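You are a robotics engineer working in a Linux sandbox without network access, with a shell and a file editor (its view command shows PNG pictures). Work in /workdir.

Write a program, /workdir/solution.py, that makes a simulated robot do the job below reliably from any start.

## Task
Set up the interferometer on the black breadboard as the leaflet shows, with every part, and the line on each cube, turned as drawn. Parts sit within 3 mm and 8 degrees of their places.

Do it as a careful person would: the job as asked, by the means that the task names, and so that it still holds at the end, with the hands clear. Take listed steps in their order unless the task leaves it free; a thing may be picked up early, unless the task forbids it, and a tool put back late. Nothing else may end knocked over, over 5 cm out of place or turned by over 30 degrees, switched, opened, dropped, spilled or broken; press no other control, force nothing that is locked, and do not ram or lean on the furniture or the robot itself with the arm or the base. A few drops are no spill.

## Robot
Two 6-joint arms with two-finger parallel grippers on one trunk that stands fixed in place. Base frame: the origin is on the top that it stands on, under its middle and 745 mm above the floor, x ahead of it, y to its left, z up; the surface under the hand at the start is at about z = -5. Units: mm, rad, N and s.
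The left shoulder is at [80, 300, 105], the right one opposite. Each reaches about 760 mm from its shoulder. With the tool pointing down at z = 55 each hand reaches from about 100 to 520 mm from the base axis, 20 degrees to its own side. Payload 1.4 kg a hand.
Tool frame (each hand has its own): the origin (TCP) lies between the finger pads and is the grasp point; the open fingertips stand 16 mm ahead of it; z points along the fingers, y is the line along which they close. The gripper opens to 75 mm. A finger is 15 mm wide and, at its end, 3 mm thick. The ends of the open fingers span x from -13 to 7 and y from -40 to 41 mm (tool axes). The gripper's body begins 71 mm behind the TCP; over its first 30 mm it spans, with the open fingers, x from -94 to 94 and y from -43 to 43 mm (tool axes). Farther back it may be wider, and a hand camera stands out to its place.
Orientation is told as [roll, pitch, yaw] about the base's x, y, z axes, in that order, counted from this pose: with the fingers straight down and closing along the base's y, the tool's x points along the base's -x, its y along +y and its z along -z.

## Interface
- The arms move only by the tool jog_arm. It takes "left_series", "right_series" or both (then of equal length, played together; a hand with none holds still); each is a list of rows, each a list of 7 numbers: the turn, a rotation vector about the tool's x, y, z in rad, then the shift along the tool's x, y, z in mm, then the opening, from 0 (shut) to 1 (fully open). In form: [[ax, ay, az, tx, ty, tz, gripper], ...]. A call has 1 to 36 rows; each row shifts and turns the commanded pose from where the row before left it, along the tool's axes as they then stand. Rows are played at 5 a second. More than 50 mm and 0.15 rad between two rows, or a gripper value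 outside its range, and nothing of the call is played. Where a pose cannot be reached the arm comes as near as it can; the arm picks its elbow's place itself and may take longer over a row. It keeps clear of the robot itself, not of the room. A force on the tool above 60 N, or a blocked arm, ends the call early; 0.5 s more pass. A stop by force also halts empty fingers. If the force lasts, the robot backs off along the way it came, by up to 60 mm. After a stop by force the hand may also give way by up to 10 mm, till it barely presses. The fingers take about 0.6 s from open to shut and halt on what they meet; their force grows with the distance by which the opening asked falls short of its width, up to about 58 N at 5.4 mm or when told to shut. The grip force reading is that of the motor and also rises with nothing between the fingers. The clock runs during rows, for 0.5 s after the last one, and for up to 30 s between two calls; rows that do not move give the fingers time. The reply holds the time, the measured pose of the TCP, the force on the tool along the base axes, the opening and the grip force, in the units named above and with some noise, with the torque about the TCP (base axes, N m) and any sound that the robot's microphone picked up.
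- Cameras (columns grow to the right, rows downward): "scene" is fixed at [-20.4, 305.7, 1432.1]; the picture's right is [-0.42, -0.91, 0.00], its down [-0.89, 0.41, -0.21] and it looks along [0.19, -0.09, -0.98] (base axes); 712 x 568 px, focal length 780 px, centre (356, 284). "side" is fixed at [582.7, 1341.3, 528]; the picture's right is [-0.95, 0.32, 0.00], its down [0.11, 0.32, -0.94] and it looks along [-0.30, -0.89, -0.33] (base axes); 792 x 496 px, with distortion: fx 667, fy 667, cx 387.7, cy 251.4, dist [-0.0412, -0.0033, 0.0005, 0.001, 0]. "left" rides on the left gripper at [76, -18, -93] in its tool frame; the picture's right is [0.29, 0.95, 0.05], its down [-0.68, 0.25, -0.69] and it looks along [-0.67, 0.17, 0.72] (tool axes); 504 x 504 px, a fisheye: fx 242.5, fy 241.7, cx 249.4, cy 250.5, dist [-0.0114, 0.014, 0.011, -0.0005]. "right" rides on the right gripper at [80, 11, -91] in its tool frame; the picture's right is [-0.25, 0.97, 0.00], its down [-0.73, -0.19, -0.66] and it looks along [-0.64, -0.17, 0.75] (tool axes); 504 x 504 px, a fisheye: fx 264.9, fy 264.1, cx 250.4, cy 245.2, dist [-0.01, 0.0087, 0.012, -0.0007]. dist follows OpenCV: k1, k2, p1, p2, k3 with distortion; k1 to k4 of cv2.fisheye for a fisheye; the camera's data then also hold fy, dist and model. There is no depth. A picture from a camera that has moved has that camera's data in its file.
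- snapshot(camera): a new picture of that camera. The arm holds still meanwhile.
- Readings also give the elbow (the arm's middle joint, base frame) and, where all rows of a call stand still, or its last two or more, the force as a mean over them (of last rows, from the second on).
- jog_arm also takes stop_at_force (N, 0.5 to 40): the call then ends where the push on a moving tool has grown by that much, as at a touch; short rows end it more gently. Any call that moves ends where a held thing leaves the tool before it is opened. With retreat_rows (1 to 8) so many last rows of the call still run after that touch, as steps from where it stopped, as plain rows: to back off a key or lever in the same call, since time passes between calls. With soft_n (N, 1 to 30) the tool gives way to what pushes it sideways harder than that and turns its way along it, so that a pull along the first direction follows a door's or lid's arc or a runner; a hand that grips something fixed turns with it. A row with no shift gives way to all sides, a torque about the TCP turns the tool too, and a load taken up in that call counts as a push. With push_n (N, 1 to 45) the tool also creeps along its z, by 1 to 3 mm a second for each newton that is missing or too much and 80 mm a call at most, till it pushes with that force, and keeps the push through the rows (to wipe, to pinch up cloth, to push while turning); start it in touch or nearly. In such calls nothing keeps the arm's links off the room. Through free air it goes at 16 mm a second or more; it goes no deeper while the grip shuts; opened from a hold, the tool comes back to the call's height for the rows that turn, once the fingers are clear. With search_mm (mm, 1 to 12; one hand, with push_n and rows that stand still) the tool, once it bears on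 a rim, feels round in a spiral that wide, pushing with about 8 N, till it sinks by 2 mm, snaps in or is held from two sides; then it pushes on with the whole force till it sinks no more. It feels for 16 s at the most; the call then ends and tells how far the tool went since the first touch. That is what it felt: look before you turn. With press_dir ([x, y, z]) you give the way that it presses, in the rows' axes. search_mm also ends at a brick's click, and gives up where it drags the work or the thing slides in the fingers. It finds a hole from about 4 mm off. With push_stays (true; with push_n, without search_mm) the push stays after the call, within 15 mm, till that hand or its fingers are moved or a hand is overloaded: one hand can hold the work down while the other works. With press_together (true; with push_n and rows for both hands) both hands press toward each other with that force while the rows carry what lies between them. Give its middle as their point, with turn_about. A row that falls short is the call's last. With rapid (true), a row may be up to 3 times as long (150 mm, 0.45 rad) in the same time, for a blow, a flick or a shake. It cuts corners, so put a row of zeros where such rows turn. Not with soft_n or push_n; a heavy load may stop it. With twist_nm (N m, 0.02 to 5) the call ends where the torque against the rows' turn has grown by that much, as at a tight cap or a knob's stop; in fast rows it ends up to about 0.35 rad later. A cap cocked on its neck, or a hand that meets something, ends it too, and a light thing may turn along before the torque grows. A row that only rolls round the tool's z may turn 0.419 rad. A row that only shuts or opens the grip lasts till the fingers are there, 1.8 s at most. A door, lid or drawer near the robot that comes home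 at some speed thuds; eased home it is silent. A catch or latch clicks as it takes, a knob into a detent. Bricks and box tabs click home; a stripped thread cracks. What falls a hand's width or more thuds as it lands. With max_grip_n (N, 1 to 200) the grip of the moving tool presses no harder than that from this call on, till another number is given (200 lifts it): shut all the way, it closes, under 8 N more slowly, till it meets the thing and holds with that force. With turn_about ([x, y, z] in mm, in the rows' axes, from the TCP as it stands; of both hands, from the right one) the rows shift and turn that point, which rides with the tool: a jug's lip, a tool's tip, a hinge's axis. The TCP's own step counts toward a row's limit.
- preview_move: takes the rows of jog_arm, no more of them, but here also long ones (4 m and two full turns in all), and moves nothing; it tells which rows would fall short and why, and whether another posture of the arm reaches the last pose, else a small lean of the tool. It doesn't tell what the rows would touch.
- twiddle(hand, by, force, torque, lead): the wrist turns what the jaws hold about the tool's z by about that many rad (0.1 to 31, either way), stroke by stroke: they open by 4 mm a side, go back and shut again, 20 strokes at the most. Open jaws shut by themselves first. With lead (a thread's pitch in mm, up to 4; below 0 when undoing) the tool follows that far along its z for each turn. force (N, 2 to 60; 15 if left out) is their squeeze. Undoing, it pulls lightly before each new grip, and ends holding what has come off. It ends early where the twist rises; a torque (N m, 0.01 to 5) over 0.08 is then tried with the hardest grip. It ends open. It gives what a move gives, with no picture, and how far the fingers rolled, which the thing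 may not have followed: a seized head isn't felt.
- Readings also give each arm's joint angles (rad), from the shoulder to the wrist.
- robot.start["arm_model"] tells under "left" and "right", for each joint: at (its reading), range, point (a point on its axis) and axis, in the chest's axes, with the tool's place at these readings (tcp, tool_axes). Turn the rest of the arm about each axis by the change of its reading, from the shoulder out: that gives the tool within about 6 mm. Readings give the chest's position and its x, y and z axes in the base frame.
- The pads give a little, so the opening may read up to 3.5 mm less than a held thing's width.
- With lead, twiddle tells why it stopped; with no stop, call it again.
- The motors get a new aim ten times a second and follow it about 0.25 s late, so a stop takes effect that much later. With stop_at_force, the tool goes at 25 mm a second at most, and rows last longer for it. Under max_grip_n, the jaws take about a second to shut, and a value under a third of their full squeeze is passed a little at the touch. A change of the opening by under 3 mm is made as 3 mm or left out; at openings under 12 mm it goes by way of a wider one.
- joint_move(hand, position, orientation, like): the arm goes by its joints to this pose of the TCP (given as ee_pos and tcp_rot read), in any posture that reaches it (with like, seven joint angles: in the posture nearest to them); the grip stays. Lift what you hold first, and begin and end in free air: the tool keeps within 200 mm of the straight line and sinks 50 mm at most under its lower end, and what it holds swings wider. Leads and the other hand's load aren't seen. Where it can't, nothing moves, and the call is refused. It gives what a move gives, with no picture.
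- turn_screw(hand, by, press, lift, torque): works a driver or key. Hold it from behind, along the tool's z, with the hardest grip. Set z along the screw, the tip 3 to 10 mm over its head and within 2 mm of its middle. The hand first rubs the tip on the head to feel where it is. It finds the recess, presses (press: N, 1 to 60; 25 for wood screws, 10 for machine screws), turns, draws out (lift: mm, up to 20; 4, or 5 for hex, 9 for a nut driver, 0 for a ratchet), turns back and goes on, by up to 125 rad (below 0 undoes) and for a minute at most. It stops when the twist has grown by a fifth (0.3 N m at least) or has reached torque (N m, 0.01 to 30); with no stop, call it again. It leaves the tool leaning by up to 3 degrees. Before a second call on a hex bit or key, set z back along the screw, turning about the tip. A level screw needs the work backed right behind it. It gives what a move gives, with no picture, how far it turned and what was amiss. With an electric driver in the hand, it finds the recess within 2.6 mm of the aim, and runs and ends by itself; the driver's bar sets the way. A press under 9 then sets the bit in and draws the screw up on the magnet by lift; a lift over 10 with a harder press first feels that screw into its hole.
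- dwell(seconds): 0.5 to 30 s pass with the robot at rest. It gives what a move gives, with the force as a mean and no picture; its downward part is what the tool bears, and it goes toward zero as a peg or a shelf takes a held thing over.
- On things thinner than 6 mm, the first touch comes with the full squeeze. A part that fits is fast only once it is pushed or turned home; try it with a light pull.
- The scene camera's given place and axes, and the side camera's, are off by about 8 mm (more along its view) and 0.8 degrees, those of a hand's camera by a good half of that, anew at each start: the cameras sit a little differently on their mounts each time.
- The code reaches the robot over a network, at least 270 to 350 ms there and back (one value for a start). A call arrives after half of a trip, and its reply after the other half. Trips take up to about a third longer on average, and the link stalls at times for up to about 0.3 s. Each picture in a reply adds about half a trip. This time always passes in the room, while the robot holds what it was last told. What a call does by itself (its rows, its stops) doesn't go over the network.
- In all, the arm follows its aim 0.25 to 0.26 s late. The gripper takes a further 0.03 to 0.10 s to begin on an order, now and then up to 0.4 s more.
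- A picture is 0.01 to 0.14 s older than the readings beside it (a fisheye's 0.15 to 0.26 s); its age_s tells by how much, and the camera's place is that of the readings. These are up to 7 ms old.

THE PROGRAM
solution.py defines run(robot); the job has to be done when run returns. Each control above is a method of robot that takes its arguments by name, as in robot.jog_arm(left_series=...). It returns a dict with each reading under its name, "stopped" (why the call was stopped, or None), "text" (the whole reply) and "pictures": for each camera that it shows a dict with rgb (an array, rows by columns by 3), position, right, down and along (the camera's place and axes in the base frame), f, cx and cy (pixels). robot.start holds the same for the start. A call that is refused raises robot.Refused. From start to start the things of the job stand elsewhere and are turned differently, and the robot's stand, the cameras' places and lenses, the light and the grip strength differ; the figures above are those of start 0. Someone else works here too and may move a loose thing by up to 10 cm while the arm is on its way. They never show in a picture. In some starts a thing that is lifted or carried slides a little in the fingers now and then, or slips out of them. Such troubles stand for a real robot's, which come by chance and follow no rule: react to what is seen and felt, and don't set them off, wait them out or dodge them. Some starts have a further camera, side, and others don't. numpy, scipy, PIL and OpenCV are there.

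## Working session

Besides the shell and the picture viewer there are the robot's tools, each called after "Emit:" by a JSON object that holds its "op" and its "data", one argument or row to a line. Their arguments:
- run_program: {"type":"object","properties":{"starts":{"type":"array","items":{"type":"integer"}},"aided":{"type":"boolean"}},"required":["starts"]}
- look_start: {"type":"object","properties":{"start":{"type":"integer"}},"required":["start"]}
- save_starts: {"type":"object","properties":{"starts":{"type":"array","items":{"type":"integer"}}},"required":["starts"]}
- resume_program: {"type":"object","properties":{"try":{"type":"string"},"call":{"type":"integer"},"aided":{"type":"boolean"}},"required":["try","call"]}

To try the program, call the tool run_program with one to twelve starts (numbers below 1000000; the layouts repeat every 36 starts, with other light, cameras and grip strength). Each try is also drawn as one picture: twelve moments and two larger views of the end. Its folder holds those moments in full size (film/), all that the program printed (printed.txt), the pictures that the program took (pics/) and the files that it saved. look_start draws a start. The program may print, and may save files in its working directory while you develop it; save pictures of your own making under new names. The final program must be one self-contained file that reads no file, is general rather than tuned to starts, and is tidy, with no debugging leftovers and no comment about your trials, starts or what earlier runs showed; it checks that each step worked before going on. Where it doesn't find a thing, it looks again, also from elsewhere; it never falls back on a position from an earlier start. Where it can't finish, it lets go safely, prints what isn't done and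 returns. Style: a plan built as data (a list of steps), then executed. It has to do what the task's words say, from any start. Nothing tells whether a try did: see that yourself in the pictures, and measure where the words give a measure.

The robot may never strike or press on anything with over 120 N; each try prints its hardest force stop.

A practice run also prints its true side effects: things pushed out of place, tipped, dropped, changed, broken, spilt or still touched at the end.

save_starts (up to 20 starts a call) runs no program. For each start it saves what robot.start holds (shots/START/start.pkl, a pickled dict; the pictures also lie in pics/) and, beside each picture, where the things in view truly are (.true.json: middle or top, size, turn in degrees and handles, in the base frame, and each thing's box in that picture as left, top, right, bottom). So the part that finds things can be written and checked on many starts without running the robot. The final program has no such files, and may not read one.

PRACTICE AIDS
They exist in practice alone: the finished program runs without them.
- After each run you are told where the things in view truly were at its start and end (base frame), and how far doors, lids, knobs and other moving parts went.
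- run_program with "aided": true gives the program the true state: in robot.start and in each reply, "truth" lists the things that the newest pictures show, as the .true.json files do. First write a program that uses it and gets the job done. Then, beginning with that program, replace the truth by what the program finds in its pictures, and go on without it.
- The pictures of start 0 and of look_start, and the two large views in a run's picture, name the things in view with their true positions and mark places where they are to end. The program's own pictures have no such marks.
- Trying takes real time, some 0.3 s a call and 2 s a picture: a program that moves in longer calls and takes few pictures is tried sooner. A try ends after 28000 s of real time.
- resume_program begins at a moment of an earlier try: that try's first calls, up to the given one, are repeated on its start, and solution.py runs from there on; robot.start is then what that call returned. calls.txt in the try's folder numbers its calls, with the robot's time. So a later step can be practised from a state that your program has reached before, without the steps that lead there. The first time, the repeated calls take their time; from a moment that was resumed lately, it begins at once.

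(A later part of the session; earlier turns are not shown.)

```bash
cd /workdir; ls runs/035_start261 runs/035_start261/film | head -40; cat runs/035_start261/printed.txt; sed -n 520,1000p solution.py
```

```text
runs/035_start261:
calls.txt
film
film.png
pics
printed.txt
solution.py

runs/035_start261/film:
00_0s.png
01_42s.png
02_128s.png
03_213s.png
04_356s.png
05_556s.png
06_821s.png
07_958s.png
08_1134s.png
09_1406s.png
10_1871s.png
11_2052s.png
Setback: the platform isn't where it was expected.
Setback: the platform isn't where it was expected.
Setback: the platform isn't where it was expected.
Setback: the platform isn't where it was expected.
Setback: the right arm was stopped: stopped in row 8 (right hand): the held thing left the tool; the commanded pose is now the measured one.
All parts are seated as drawn.
    @lru_cache(maxsize=8)
    def tensor(self):
        """Energy of colour steps and of thin lines, by direction: xx - yy, 2 xy and xx + yy."""
        def slopes(image):
            return [cv2.Scharr(image, -1, *order) / 32 for order in ((1, 0), (0, 1))]

        def energy(x, y):
            return np.dstack([np.mean(g, 2) for g in (x * x - y * y, 2 * x * y, x * x + y * y)])

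        x, y = slopes(cv2.GaussianBlur(np.sqrt(self.balanced + 0.05), (0, 0), 0.7))
        return energy(x, y) + energy(*slopes(x)) + energy(*slopes(y))

    @cached_property
    def edges(self):
        """Edge direction as a doubled angle, of length near one on a clear edge."""
        directed, energy = np.split(self.tensor(), [2], 2)
        floor = 0.006 ** 2 + 4 * np.percentile(energy[self.valid > 0], 30)
        return np.float32(directed / (energy + floor) * self.valid[..., None])

    @cached_property
    def bare_table(self):
        """One where the picture shows the table: wide, plain stretches of its colour."""
        colour = cv2.blur(self.balanced, (3, 3))
        light = colour.mean(2)
        plain = np.uint8((np.abs(np.log(light + 1e-3)) < 0.5) & (np.ptp(colour, axis=2) < 0.17 * light)
                         & (norm(cv2.blur(self.edges, (3, 3)), axis=2) < 0.6) & (self.valid > 0))
        labels = cv2.connectedComponents(cv2.erode(plain, np.ones((3, 3))), connectivity=4)[1]
        wide = np.unique(labels[cv2.distanceTransform(plain, cv2.DIST_L2, 3) > 20])
        return cv2.dilate(np.uint8(np.isin(labels, wide)), np.ones((5, 5)))

    @lru_cache(maxsize=2)
    def changes(self, earlier):
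        """One where the picture differs from an earlier one of the same fixed camera."""
        gap = cv2.blur(np.sqrt(self.balanced + 0.05) - np.sqrt(earlier.balanced + 0.05), (2, 2))
        gap = cv2.blur(np.abs(gap).max(2), (3, 3))
        return np.float32(gap > 0.035 + 2 * np.median(gap))

    @cached_property
    def paints(self):
        """For each paint, how well each pixel suits it, from 0 to 255."""
        hue, saturation, value = cv2.split(cv2.cvtColor(self.balanced + 0.03, cv2.COLOR_RGB2HSV))

        def tint(middle, width, least=0.4):
            return ramp(np.abs(wrap(hue - middle, 360)), width + 8, width) * ramp(saturation, least / 2, least)

        cyan = np.log(cv2.GaussianBlur(self.balanced, (0, 0), 1.5) + 0.05) @ np.float32([-1, 0.5, 0.5])
        grey = ramp(saturation, 0.45, 0.25)
        maps = dict(red=tint(355, 14), orange=tint(24, 10), brass=tint(38, 14, 0.35), yellow=tint(52, 12),
                    green=tint(130, 30), blue=tint(212, 18), black=ramp(value, 0.9, 0.62),
                    ink=ramp(value / cv2.dilate(value, np.ones((9, 9))), 0.95, 0.7),
                    white=grey * ramp(value, 1.0, 1.3), alloy=grey * ramp(value, 0.6, 1.0),
                    card=grey * ramp(value, 0.7, 1.1), tinge=grey * ramp(cyan, 0.015, 0.05) * ramp(cyan, 0.4, 0.25))
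        return {paint: np.uint8(255 * suits * self.valid) for paint, suits in maps.items()}


# ---------------------------------------------------------------- breadboard

# In the board's frame: x to the right and y upward in the leaflet's plan, z = 0 on its top.
PITCH, LAST_HOLE, BOARD_HALF, BOARD_THICK = 25, (7, 3), (187.5, 100), 12
BEAM_LINES = [((-150, -75), (100, -75)), ((-25, -75), (-25, 12.5)),
              ((-25, 12.5), (162.5, 12.5)), ((100, -75), (100, 75))]
BEAM = np.vstack([np.linspace(a, b, int(norm(np.subtract(a, b)) / 3)) for a, b in BEAM_LINES])

RING_NOISE = 0.25

# A camera's pose in the board's frame at nominal size, the holes it saw, and its covariance.
BoardSighting = namedtuple("BoardSighting", "camera holes spread")


def on_plane(xy):
    return np.concatenate([xy, np.zeros(xy.shape[:-1] + (1,))], -1)


def warp(H, points):
    return cv2.perspectiveTransform(np.float64(points)[None], H)[0]


def redness(image):
    """How much redder than its surroundings each pixel is."""
    image = np.float32(image)
    red = (image[..., 0] - image[..., 1]) / (image[..., 0] + image[..., 1] + 20)
    return cv2.GaussianBlur(red, (0, 0), 1.2) - cv2.blur(red, (25, 25))


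class BoardImage:
    """A picture redrawn onto the board's plane, with the rings of the holes found in it."""

    STEP = 0.7
    CORNER = np.array([-260.0, -170.0])
    POINTS = on_plane(np.stack(np.meshgrid(np.arange(-260, 260, STEP),
                                           np.arange(-170, 170, STEP)), -1)).astype(np.float32)

    def __init__(self, view, camera):
        self.lens, self.to_camera = view.lens, inv(camera).astype(np.float32)
        self.rgb = sample(view.rgb, self.pixels(self.POINTS), cv2.INTER_CUBIC)
        r = np.hypot(*np.mgrid[-10:11, -10:11]) * self.STEP
        ring = np.float32(np.exp(-(r - 3.1) ** 2 / 1.6) - 0.6 * np.exp(-r ** 2 / 4.5))
        fit = np.pad(cv2.matchTemplate(np.float32(self.rgb[..., 1]), ring, cv2.TM_CCOEFF_NORMED), 10)
        i, j = np.nonzero((fit == cv2.dilate(fit, np.ones((15, 15)))) & (fit > 0.5) & (fit < 0.999))
        self.strength = fit[i, j]
        self.rings = self.CORNER + self.STEP * np.c_[
            j + peak_offset(fit[i, j - 1], fit[i, j], fit[i, j + 1]),
            i + peak_offset(fit[i - 1, j], fit[i, j], fit[i + 1, j])]

    def pixels(self, points):
        return self.lens.project(points @ self.to_camera[:3, :3].T + self.to_camera[:3, 3])


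def peak_offset(before, peak, after):
    return 0.5 * (before - after) / (before - 2 * peak + after - 1e-9)


def grow_lattice(rings, strength):
    """Number the rings that form a square lattice: (mask of those rings, map to numbers)."""
    z = rings[:, 0] + 1j * rings[:, 1]
    apart = z[None] - z[:, None]
    next_to = np.abs(np.abs(apart) - PITCH) < 5.5
    best = np.zeros(len(rings), bool), None
    for seed in np.argsort(-next_to.sum(1).clip(0, 4) - strength)[:6]:
        steps = apart[seed][next_to[seed]]
        if not len(steps):
            continue
        cells = apart[seed] / (np.median(np.abs(steps)) * np.exp(0.25j * np.angle(np.sum(steps ** 4))))
        cells, H = np.c_[cells.real, cells.imag], None
        for reach in (1.6, 2.5, 4, 6, 9, 20):
            ok = (norm(cells - cells.round(), axis=1) < 0.15) & (norm(cells, axis=1) < reach)
            if ok.sum() < 4:
                break
            H = cv2.findHomography(rings[ok], cells[ok].round())[0] if ok.sum() >= 12 else None
            if H is None:
                affine = np.linalg.lstsq(np.c_[rings[ok], np.ones(ok.sum())], cells[ok].round(), None)
                H = np.vstack([affine[0].T, EZ])
            cells = warp(H, rings)
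        if H is not None and ok.sum() > best[0].sum() and abs(np.linalg.det(H)) > 1e-5:
            best = ok, H
    return best


def sight_board(view, camera):
    """Find the board's holes from a rough camera pose (board frame, at nominal size)."""
    tilts = pose(grid((0, -4 * DEG, 4 * DEG), (0, -4 * DEG, 4 * DEG), [0]))
    return next(filter(None, (number_holes(view, camera @ tilt) for tilt in tilts)), None)


def number_holes(view, camera):
    """The same, from a pose that is good to a few degrees; the red lines tell which hole is which."""
    image = BoardImage(view, camera)
    ok, H = grow_lattice(image.rings, image.strength)
    if ok.sum() < 14:
        return None
    rings, red = image.rings[ok], redness(image.rgb)
    cells = warp(H, rings).round()
    offsets = grid(range(-3, 4), range(-3, 4)) + np.median(rings / PITCH - cells, 0).round()
    votes = np.array([
        np.sum(sample(red, (warp(inv(H), BEAM / PITCH - o) - image.CORNER) / image.STEP) > 0.04)
        - 3 * np.any(np.abs(cells + o) > LAST_HOLE, 1).sum() for o in offsets])
    if np.sort(votes)[-2] > votes.max() - 6:
        return None
    holes = on_plane((cells + offsets[votes.argmax()]) * PITCH)
    return sight_board_closely(view, resect(view.lens, camera, holes, image.pixels(on_plane(rings))))


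def sight_board_closely(view, camera, within=2.0):
    """The same, from a camera pose that is already good to a few mm."""
    image = BoardImage(view, camera)
    cells = (image.rings / PITCH).round()
    ok = (norm(image.rings - cells * PITCH, axis=1) < within) & np.all(np.abs(cells) <= LAST_HOLE, 1)
    if ok.sum() < 10:
        return None
    holes, pixels = on_plane(cells[ok] * PITCH), image.pixels(on_plane(image.rings[ok]))
    camera = resect(view.lens, camera, holes, pixels)
    ok = norm(view.lens.project(apply(inv(camera), holes)) - pixels, axis=1) < 0.7
    if ok.sum() < max(10, len(ok) / 2):
        return None
    moved = view.lens.project(apply(inv(camera @ nudge(np.vstack([np.zeros(6), 1e-4 * np.eye(6)]))), holes[ok]))
    J = (moved[1:] - moved[0]).reshape(6, -1) / 1e-4 / RING_NOISE
    return BoardSighting(camera, ok.sum(), inv(J @ J.T + 1e-6 * np.eye(6)))


def resect(lens, camera, points, pixels):
    def error(x):
        return (lens.project(apply(inv(camera @ nudge(x)), points)) - pixels).ravel()

    x = least_squares(error, np.zeros(6), loss="soft_l1", f_scale=0.3, x_scale=[0.01] * 3 + [2] * 3).x
    return camera @ nudge(x)


def find_board(view):
    """Rough poses of the board in an overhead view, from its red beam lines; best first."""
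    step, corner, height = 2.0, np.array([-50.0, -800.0]), 8.0
    xy = np.stack(np.meshgrid(np.arange(400), np.arange(850)), -1) * step + corner
    image = sample(view.rgb, view.project(on_plane(xy) + EZ * height))
    lines = cv2.GaussianBlur(np.clip(redness(image), -0.02, 0.06), (0, 0), 1.5)
    found = []
    for yaw, size in grid(np.arange(0, 360, 3) * DEG, (0.93, 0.98, 1.03, 1.08)):
        template = np.zeros((191, 191), np.float32)
        u, v = (apply(spin(EZ, yaw), on_plane(BEAM))[:, :2] * size / step + 95).round().astype(int).T
        template[v, u] = 1
        _, top, _, place = cv2.minMaxLoc(cv2.matchTemplate(lines, template, cv2.TM_CCORR))
        found.append((top, upright([*(corner + step * np.add(place, 95)), height], yaw), size))
    return [entry[1:] for entry in sorted(found, key=lambda entry: -entry[0])[:6]]


def rescaled(T, factor):
    T = T.copy()
    T[..., :3, 3] *= factor
    return T


def whiten(covariance):
    return inv(np.linalg.cholesky(covariance))


def calibrate(models, sightings, board, size):
    """Fit the arms' errors and the board's pose and size to (hand, angles, sighting) records."""
    hands = list(models)
    spread, count = ArmModel.SPREAD, len(ArmModel.SPREAD)
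    data = {hand: [np.array(column) for column in zip(*[
        (q, seen.camera, whiten(seen.spread + ARM_NOISE)) for h, q, seen in sightings if h == hand])]
        for hand in hands}

    def unpack(x):
        for i, hand in enumerate(hands):
            models[hand].set_errors(x[5 + i * count:5 + (i + 1) * count] * spread)
        return board @ upright(x[:3] * 30, x[3] * 3 * DEG), size + x[4] * 0.05

    def misfits(x):
        B, s = unpack(x)
        return np.vstack([
            np.einsum("nij,nj->ni", weight, nudge_of(
                inv(B @ rescaled(cameras, s)) @ models[hand].tool(q) @ models[hand].mount))
            for hand, (q, cameras, weight) in data.items()])

    start = np.concatenate([np.zeros(5)] + [models[hand].errors / spread for hand in hands])
    for loss in ("linear", "cauchy"):
        start = least_squares(lambda x: np.r_[misfits(x).ravel(), x], start, loss=loss, f_scale=3).x
    misfit = np.sqrt(np.median(np.mean(misfits(start) ** 2, 1)))
    return *unpack(start), misfit


def fuse(prior, prior_spread, seen, seen_spread):
    """Best pose from two estimates of it; the prior alone if they disagree grossly."""
    gap = nudge_of(inv(prior) @ seen)
    gain = inv(prior_spread + seen_spread)
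    return prior @ nudge(prior_spread @ gain @ gap) if gap @ gain @ gap < 300 else prior


# ---------------------------------------------------------------- fitting shapes to pictures

def visible_features(shape, size, T, view, coarseness=0.03):
    """What the view sees of the shape at T: edge points, their normals in the picture, skin by paint."""
    eye = apply(inv(T), view.T[:3, 3]) / size
    mesh = coarseness * 1.5 ** np.round(np.log(norm(eye)) / np.log(1.5))
    points, along, skin = shape.seen_from(*mesh * np.round(eye / mesh))
    points = apply(T, points * size)
    step = unit(view.project(points + 0.5 * along @ T[:3, :3].T) - view.project(points))
    return points, np.c_[-step[:, 1], step[:, 0]], {paint: apply(T, p * size) for paint, p in skin.items()}


def doubled(normals):
    return np.stack([normals[..., 0] ** 2 - normals[..., 1] ** 2, 2 * normals[..., 0] * normals[..., 1]], -1)


def paint_shares(skin, view):
    """Each telling paint with its share of the verdict."""
    weights = {paint: len(points) ** 0.3 for paint, points in skin.items() if paint in view.paints}
    return [(paint, weight / sum(weights.values())) for paint, weight in weights.items()]


def verdict(edge, paint):
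    return np.maximum(edge + 0.15, 0) / 1.15 * (0.1 + 0.9 * paint ** 1.5)


def match(shape, size, poses, views):
    """How well the views show the shape, from 0 to 1, at each of some poses that differ little."""
    poses = poses.reshape(-1, 4, 4)
    middle = poses[norm(poses - poses.mean(0), axis=(1, 2)).argmin()]
    total, weight = np.zeros(len(poses)), np.zeros(len(poses))
    for view in views:
        points, normals, skin = visible_features(shape, size, middle, view, 0.12)
        if len(points) < 5:
            continue
        to_camera = np.float32(inv(view.T) @ poses @ inv(middle))

        def pixels(p):
            turned = np.float32(p) @ np.swapaxes(to_camera[:, :3, :3], 1, 2)
            return view.lens.project(turned + to_camera[:, None, :3, 3])

        at = pixels(points)
        shown = sample(view.valid, at).mean(1)
        edge = np.sum(sample(view.edges, at) * doubled(normals), 2).mean(1) / (shown + 0.02)
        paint, known = 0.01, 0.02
        for name, share in paint_shares(skin, view):
            at = pixels(skin[name])
            paint += share * sample(view.paints[name], at).mean(1) / 255
            known += share * sample(view.valid, at).mean(1)
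        total += shown * verdict(edge, paint / known)
        weight += shown
    return total / np.maximum(weight, 0.3)


def outline_match(shape, size, T, views):
    """The share of the shape's edges that lie right on edges in the views."""
    hits, count = 0, 5
    for view in views:
        points, normals, _ = visible_features(shape, size, T, view)
        found, weight = nearest_edges(view, points, normals, 2)
        hits += weight @ np.exp(-np.sum((found - view.project(points)) ** 2, 1))
        count += view.shows(points).sum()
    return hits / count


def nearest_edges(view, points, normals, reach):
    """Look along each normal for the picture's edge: its pixel, and a weight from 0 to 1."""
    steps = np.arange(-reach - 0.5, reach + 0.6, 0.5)
    start = view.project(points)
    line = start[:, None] + normals[:, None] * steps[:, None]
    across = doubled(normals)[:, None]
    strength = np.sqrt(np.maximum(np.sum(sample(view.tensor(), line, cv2.INTER_CUBIC)[..., :2] * across, 2), 0))
    clear = np.sum(sample(view.edges, line) * across, 2)[:, 1:-1]
    peak = (strength[:, 1:-1] >= strength[:, :-2]) & (strength[:, 1:-1] > strength[:, 2:])
    merit = peak * np.maximum(clear, 0) * strength[:, 1:-1] ** 0.3 * np.exp(-(steps[1:-1] / reach) ** 2)
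    rows, best = np.arange(len(points)), merit.argmax(1)
    fine = np.clip(peak_offset(*[strength[rows, best + k] for k in range(3)]), -0.5, 0.5)
    weight = (merit[rows, best] > 0) * ramp(clear[rows, best], 0.15, 0.8)
    return start + normals * (steps[best + 1] + 0.5 * fine)[:, None], weight


def refine(shape, size, T, views, freedom, frame=None, reaches=(4, 3, 2, 2, 1.5, 1.5)):
    """Move the pose T until the shape's edges lie on those in the views.

    freedom holds the expected error of T: turns about and shifts along the axes of frame.
    """
    frame = pose(at=T[:3, 3]) if frame is None else frame
    freedom, x = np.asarray(freedom, float), np.zeros(6)

    def moved(x):
        return frame @ nudge(x * freedom) @ inv(frame) @ T

    for reach in reaches:
        now = moved(x)
        trials = moved(x + np.vstack([np.zeros(6), 0.01 * np.eye(6)])) @ inv(now)
        A, b = np.eye(6), -x
        for view in views:
            points, normals, _ = visible_features(shape, size, now, view)
            if len(points) < 5:
                continue
            found, weight = nearest_edges(view, points, normals, reach)
            gaps = np.sum((view.project(apply(trials, points)) - found) * normals, 2)
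            J = (gaps[1:] - gaps[0]) / 0.01
            weight = weight / (1 + (gaps[0] / (0.4 * reach)) ** 2)
            A, b = A + (J * weight) @ J.T, b - J @ (weight * gaps[0])
        x = x + np.linalg.solve(A, b)
    return moved(x)


# ---------------------------------------------------------------- obstacles

CELL, MAP_CORNER = 2.5, np.array([-300.0, -1100.0])
CELLS = np.float32(on_plane(np.stack(np.meshgrid(np.arange(480), np.arange(920)), -1) * CELL + MAP_CORNER))
PART_HEIGHT, CLUTTER_HEIGHT, HIGH_CLUTTER_HEIGHT, BULKY_HEIGHT = 108, 30, 55, 145
LEAFLET_DEPTH, LEAFLET_SLOPE = 200, 1.42
# Whatever stands this far beside and behind the board's middle may be another kit's leaflet.
FAR_CORNER = (485, 205)
# The camera mast and the arms' feet: x, y, radius and height.
ROBOT_PILLARS = [(0, 0, 55, 48), (0, 0, 32, 110), (0, 0, 25, 900), (60, 300, 48, 150), (60, -300, 48, 150)]


def to_cells(points):
    return (points[..., :2] - MAP_CORNER) / CELL


def disc(radius):
    return cv2.getStructuringElement(cv2.MORPH_ELLIPSE, (2 * int(round(radius / CELL)) + 1,) * 2)


def raise_to(heights, outline, height):
    """Raise the cells under the outline's convex hull to at least this height."""
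    corners = cv2.convexHull(np.int32(to_cells(outline).round().clip(0, np.array(heights.shape[::-1]) - 1)))
    x, y, w, h = cv2.boundingRect(corners)
    patch = cv2.fillConvexPoly(np.zeros((h, w), np.float32), corners - (x, y), float(height))
    np.maximum(heights[y:y + h, x:x + w], patch, out=heights[y:y + h, x:x + w])


def leaflet_heights(mask):
    """The leaflets, as ramps that rise from the straight near edges of wide patches in the mask."""
    heights = np.zeros(mask.shape, np.float32)
    wide = cv2.morphologyEx(np.uint8(mask), cv2.MORPH_OPEN, disc(50))
    near_edge = np.uint8(wide > np.roll(wide, 2, axis=1))
    segments = cv2.HoughLinesP(near_edge, 1, 0.25 * DEG, 40, minLineLength=100 / CELL, maxLineGap=60 / CELL)
    for ends in [] if segments is None else segments.reshape(-1, 2, 2) * CELL + MAP_CORNER:
        x, y = ends[1] - ends[0]
        edge = upright(on_plane(ends.mean(0)), wrap(np.arctan2(-x, y), np.pi))
        if abs(yaw_of(edge)) < 35 * DEG:
            length = np.hypot(x, y) / 2
            left, right = (length + sample(np.float32(mask), to_cells(apply(edge, grid(
                [10], side * (length + np.arange(70)), [0])))).sum() for side in (1, -1))
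            depth, along, _ = np.moveaxis(apply(inv(edge), CELLS), -1, 0)
            inside = (depth < LEAFLET_DEPTH) & (along > -right) & (along < left)
            heights = np.maximum(heights, inside * LEAFLET_SLOPE * depth)
    return heights


def backdrop(views, board, size, table):
    """Heights of whatever covers the table in overhead views: from the sure to the worst case."""
    pixels = [view.project(CELLS + EZ * table) for view in views]
    seen = np.any([sample(view.valid, at) > 0.5 for view, at in zip(views, pixels)], 0)
    covered = np.all([sample(view.bare_table, at) < 0.5 for view, at in zip(views, pixels)], 0)
    on_board = apply(inv(board), CELLS)[..., :2] / size
    covered &= np.any(np.abs(on_board) > np.add(BOARD_HALF, 8), -1)
    sure = leaflet_heights(covered & seen & (on_board[..., 1] > 130))
    far_corners = covered & (np.abs(size * on_board[..., 0]) > FAR_CORNER[0])
    sure[far_corners] = np.clip(LEAFLET_SLOPE * (size * on_board[far_corners, 1] - FAR_CORNER[1]), 0, 300)
    sure[np.all(np.abs(on_board) < BOARD_HALF, -1)] = BOARD_THICK * size
    for x, y, radius, height in ROBOT_PILLARS:
        sure[norm(CELLS - np.float32([x, y, 0]), axis=-1) < radius] = height
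    bulky = cv2.morphologyEx(np.uint8(covered), cv2.MORPH_OPEN, disc(21)) & (np.abs(on_board[..., 0]) > 440)
    likely = np.maximum(sure, CLUTTER_HEIGHT * covered)
    worst = np.max([sure, HIGH_CLUTTER_HEIGHT * covered, BULKY_HEIGHT * bulky], 0)
    solid = np.maximum(sure, seen * np.maximum(CLUTTER_HEIGHT * covered, BULKY_HEIGHT * bulky) - 6)
    return [np.float32(heights) for heights in (sure, likely, worst, worst, solid)]


def sight(eyes, points):
    """From 0 to 1, how good each line of sight is: steep enough, and clear of the robot's pillars."""
    rays = points - eyes
    quality = ramp(-unit(rays)[..., 2], 0.15, 0.6)
    for *place, radius, height in ROBOT_PILLARS:
        share = np.sum((np.float32(place) - eyes[..., :2]) * rays[..., :2], -1) / (np.sum(rays[..., :2] ** 2, -1) + 1)
        nearest = eyes + np.clip(share, 0, 1)[..., None] * rays
        beside = norm(nearest[..., :2] - place, axis=-1) > radius + 8
        quality = quality * (beside | (nearest[..., 2] > min(height, 500)))
    return quality


class Room:
    """Height maps of the obstacles, widened by growing margins."""

    MARGINS = (2.5, 5, 10, 22, 0)
    HEADROOMS = (0, 3, 6, 13, 0)
    PRICES = (1000, 4, 1, 0.25, 12)
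    BLOCKED = 1000

    def __init__(self, table, backdrop, outlines=()):
        self.table = table
        things = np.zeros(CELLS.shape[:2], np.float32)
        for outline in outlines:
            raise_to(things, outline, outline[:, 2].max() - table + 1)
        widened = np.dstack([cv2.dilate(np.maximum(heights, things), disc(margin))
                             for heights, margin in zip(backdrop, self.MARGINS)])
        self.maps = widened + np.float32(self.HEADROOMS) * ((widened > 1.2 * BOARD_THICK) | (np.array(self.PRICES) < 2))

    def risk(self, points):
        """The price of nearness for each set of points; BLOCKED or more if they would touch."""
        heights = sample(self.maps, to_cells(points), cv2.INTER_NEAREST)
        return np.sqrt(np.sum(points[..., 2:] - self.table < heights, -2)) @ self.PRICES


# ---------------------------------------------------------------- finding parts

def scan(kind, size, views, places, count):
    """Those of the places where the views look most as if such a part stood there."""
    paint, (_, _, height), _, reach = kind.mark
    votes, voters = np.zeros(len(places)), np.full(len(places), 1e-9)
    marks = np.float32(places + EZ * size * height)
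    for view in views:
        pixels, distance = view.project(marks), norm(marks - view.T[:3, 3], axis=1)
        gaps = cv2.distanceTransform(np.uint8(view.paints[paint] * (1 - view.bare_table) < 75), cv2.DIST_L2, 3)
        weight = sample(view.valid, pixels) * sight(view.T[:3, 3], marks) * (view.lens.focal[0] / distance) ** 2
        votes += weight * (sample(gaps, pixels) * distance / view.lens.focal[0] < reach)
        voters += weight
    places = places[votes > 0.55 * voters]
    scores = np.zeros(len(places))
    tiles = (places[:, :2] // 80) @ (1, 100)
    for here in (tiles == tile for tile in np.unique(tiles)):
        near = nearest_views(views, places[here].mean(0) + EZ * size * height, 3)
        scores[here] = np.max([match(kind.shape, size, pose(at=places[here]) @ turn, near)
                               for turn in standing_turns(kind, 22.5)], 0)
    return peaks_among(places, scores, 20, count)
```

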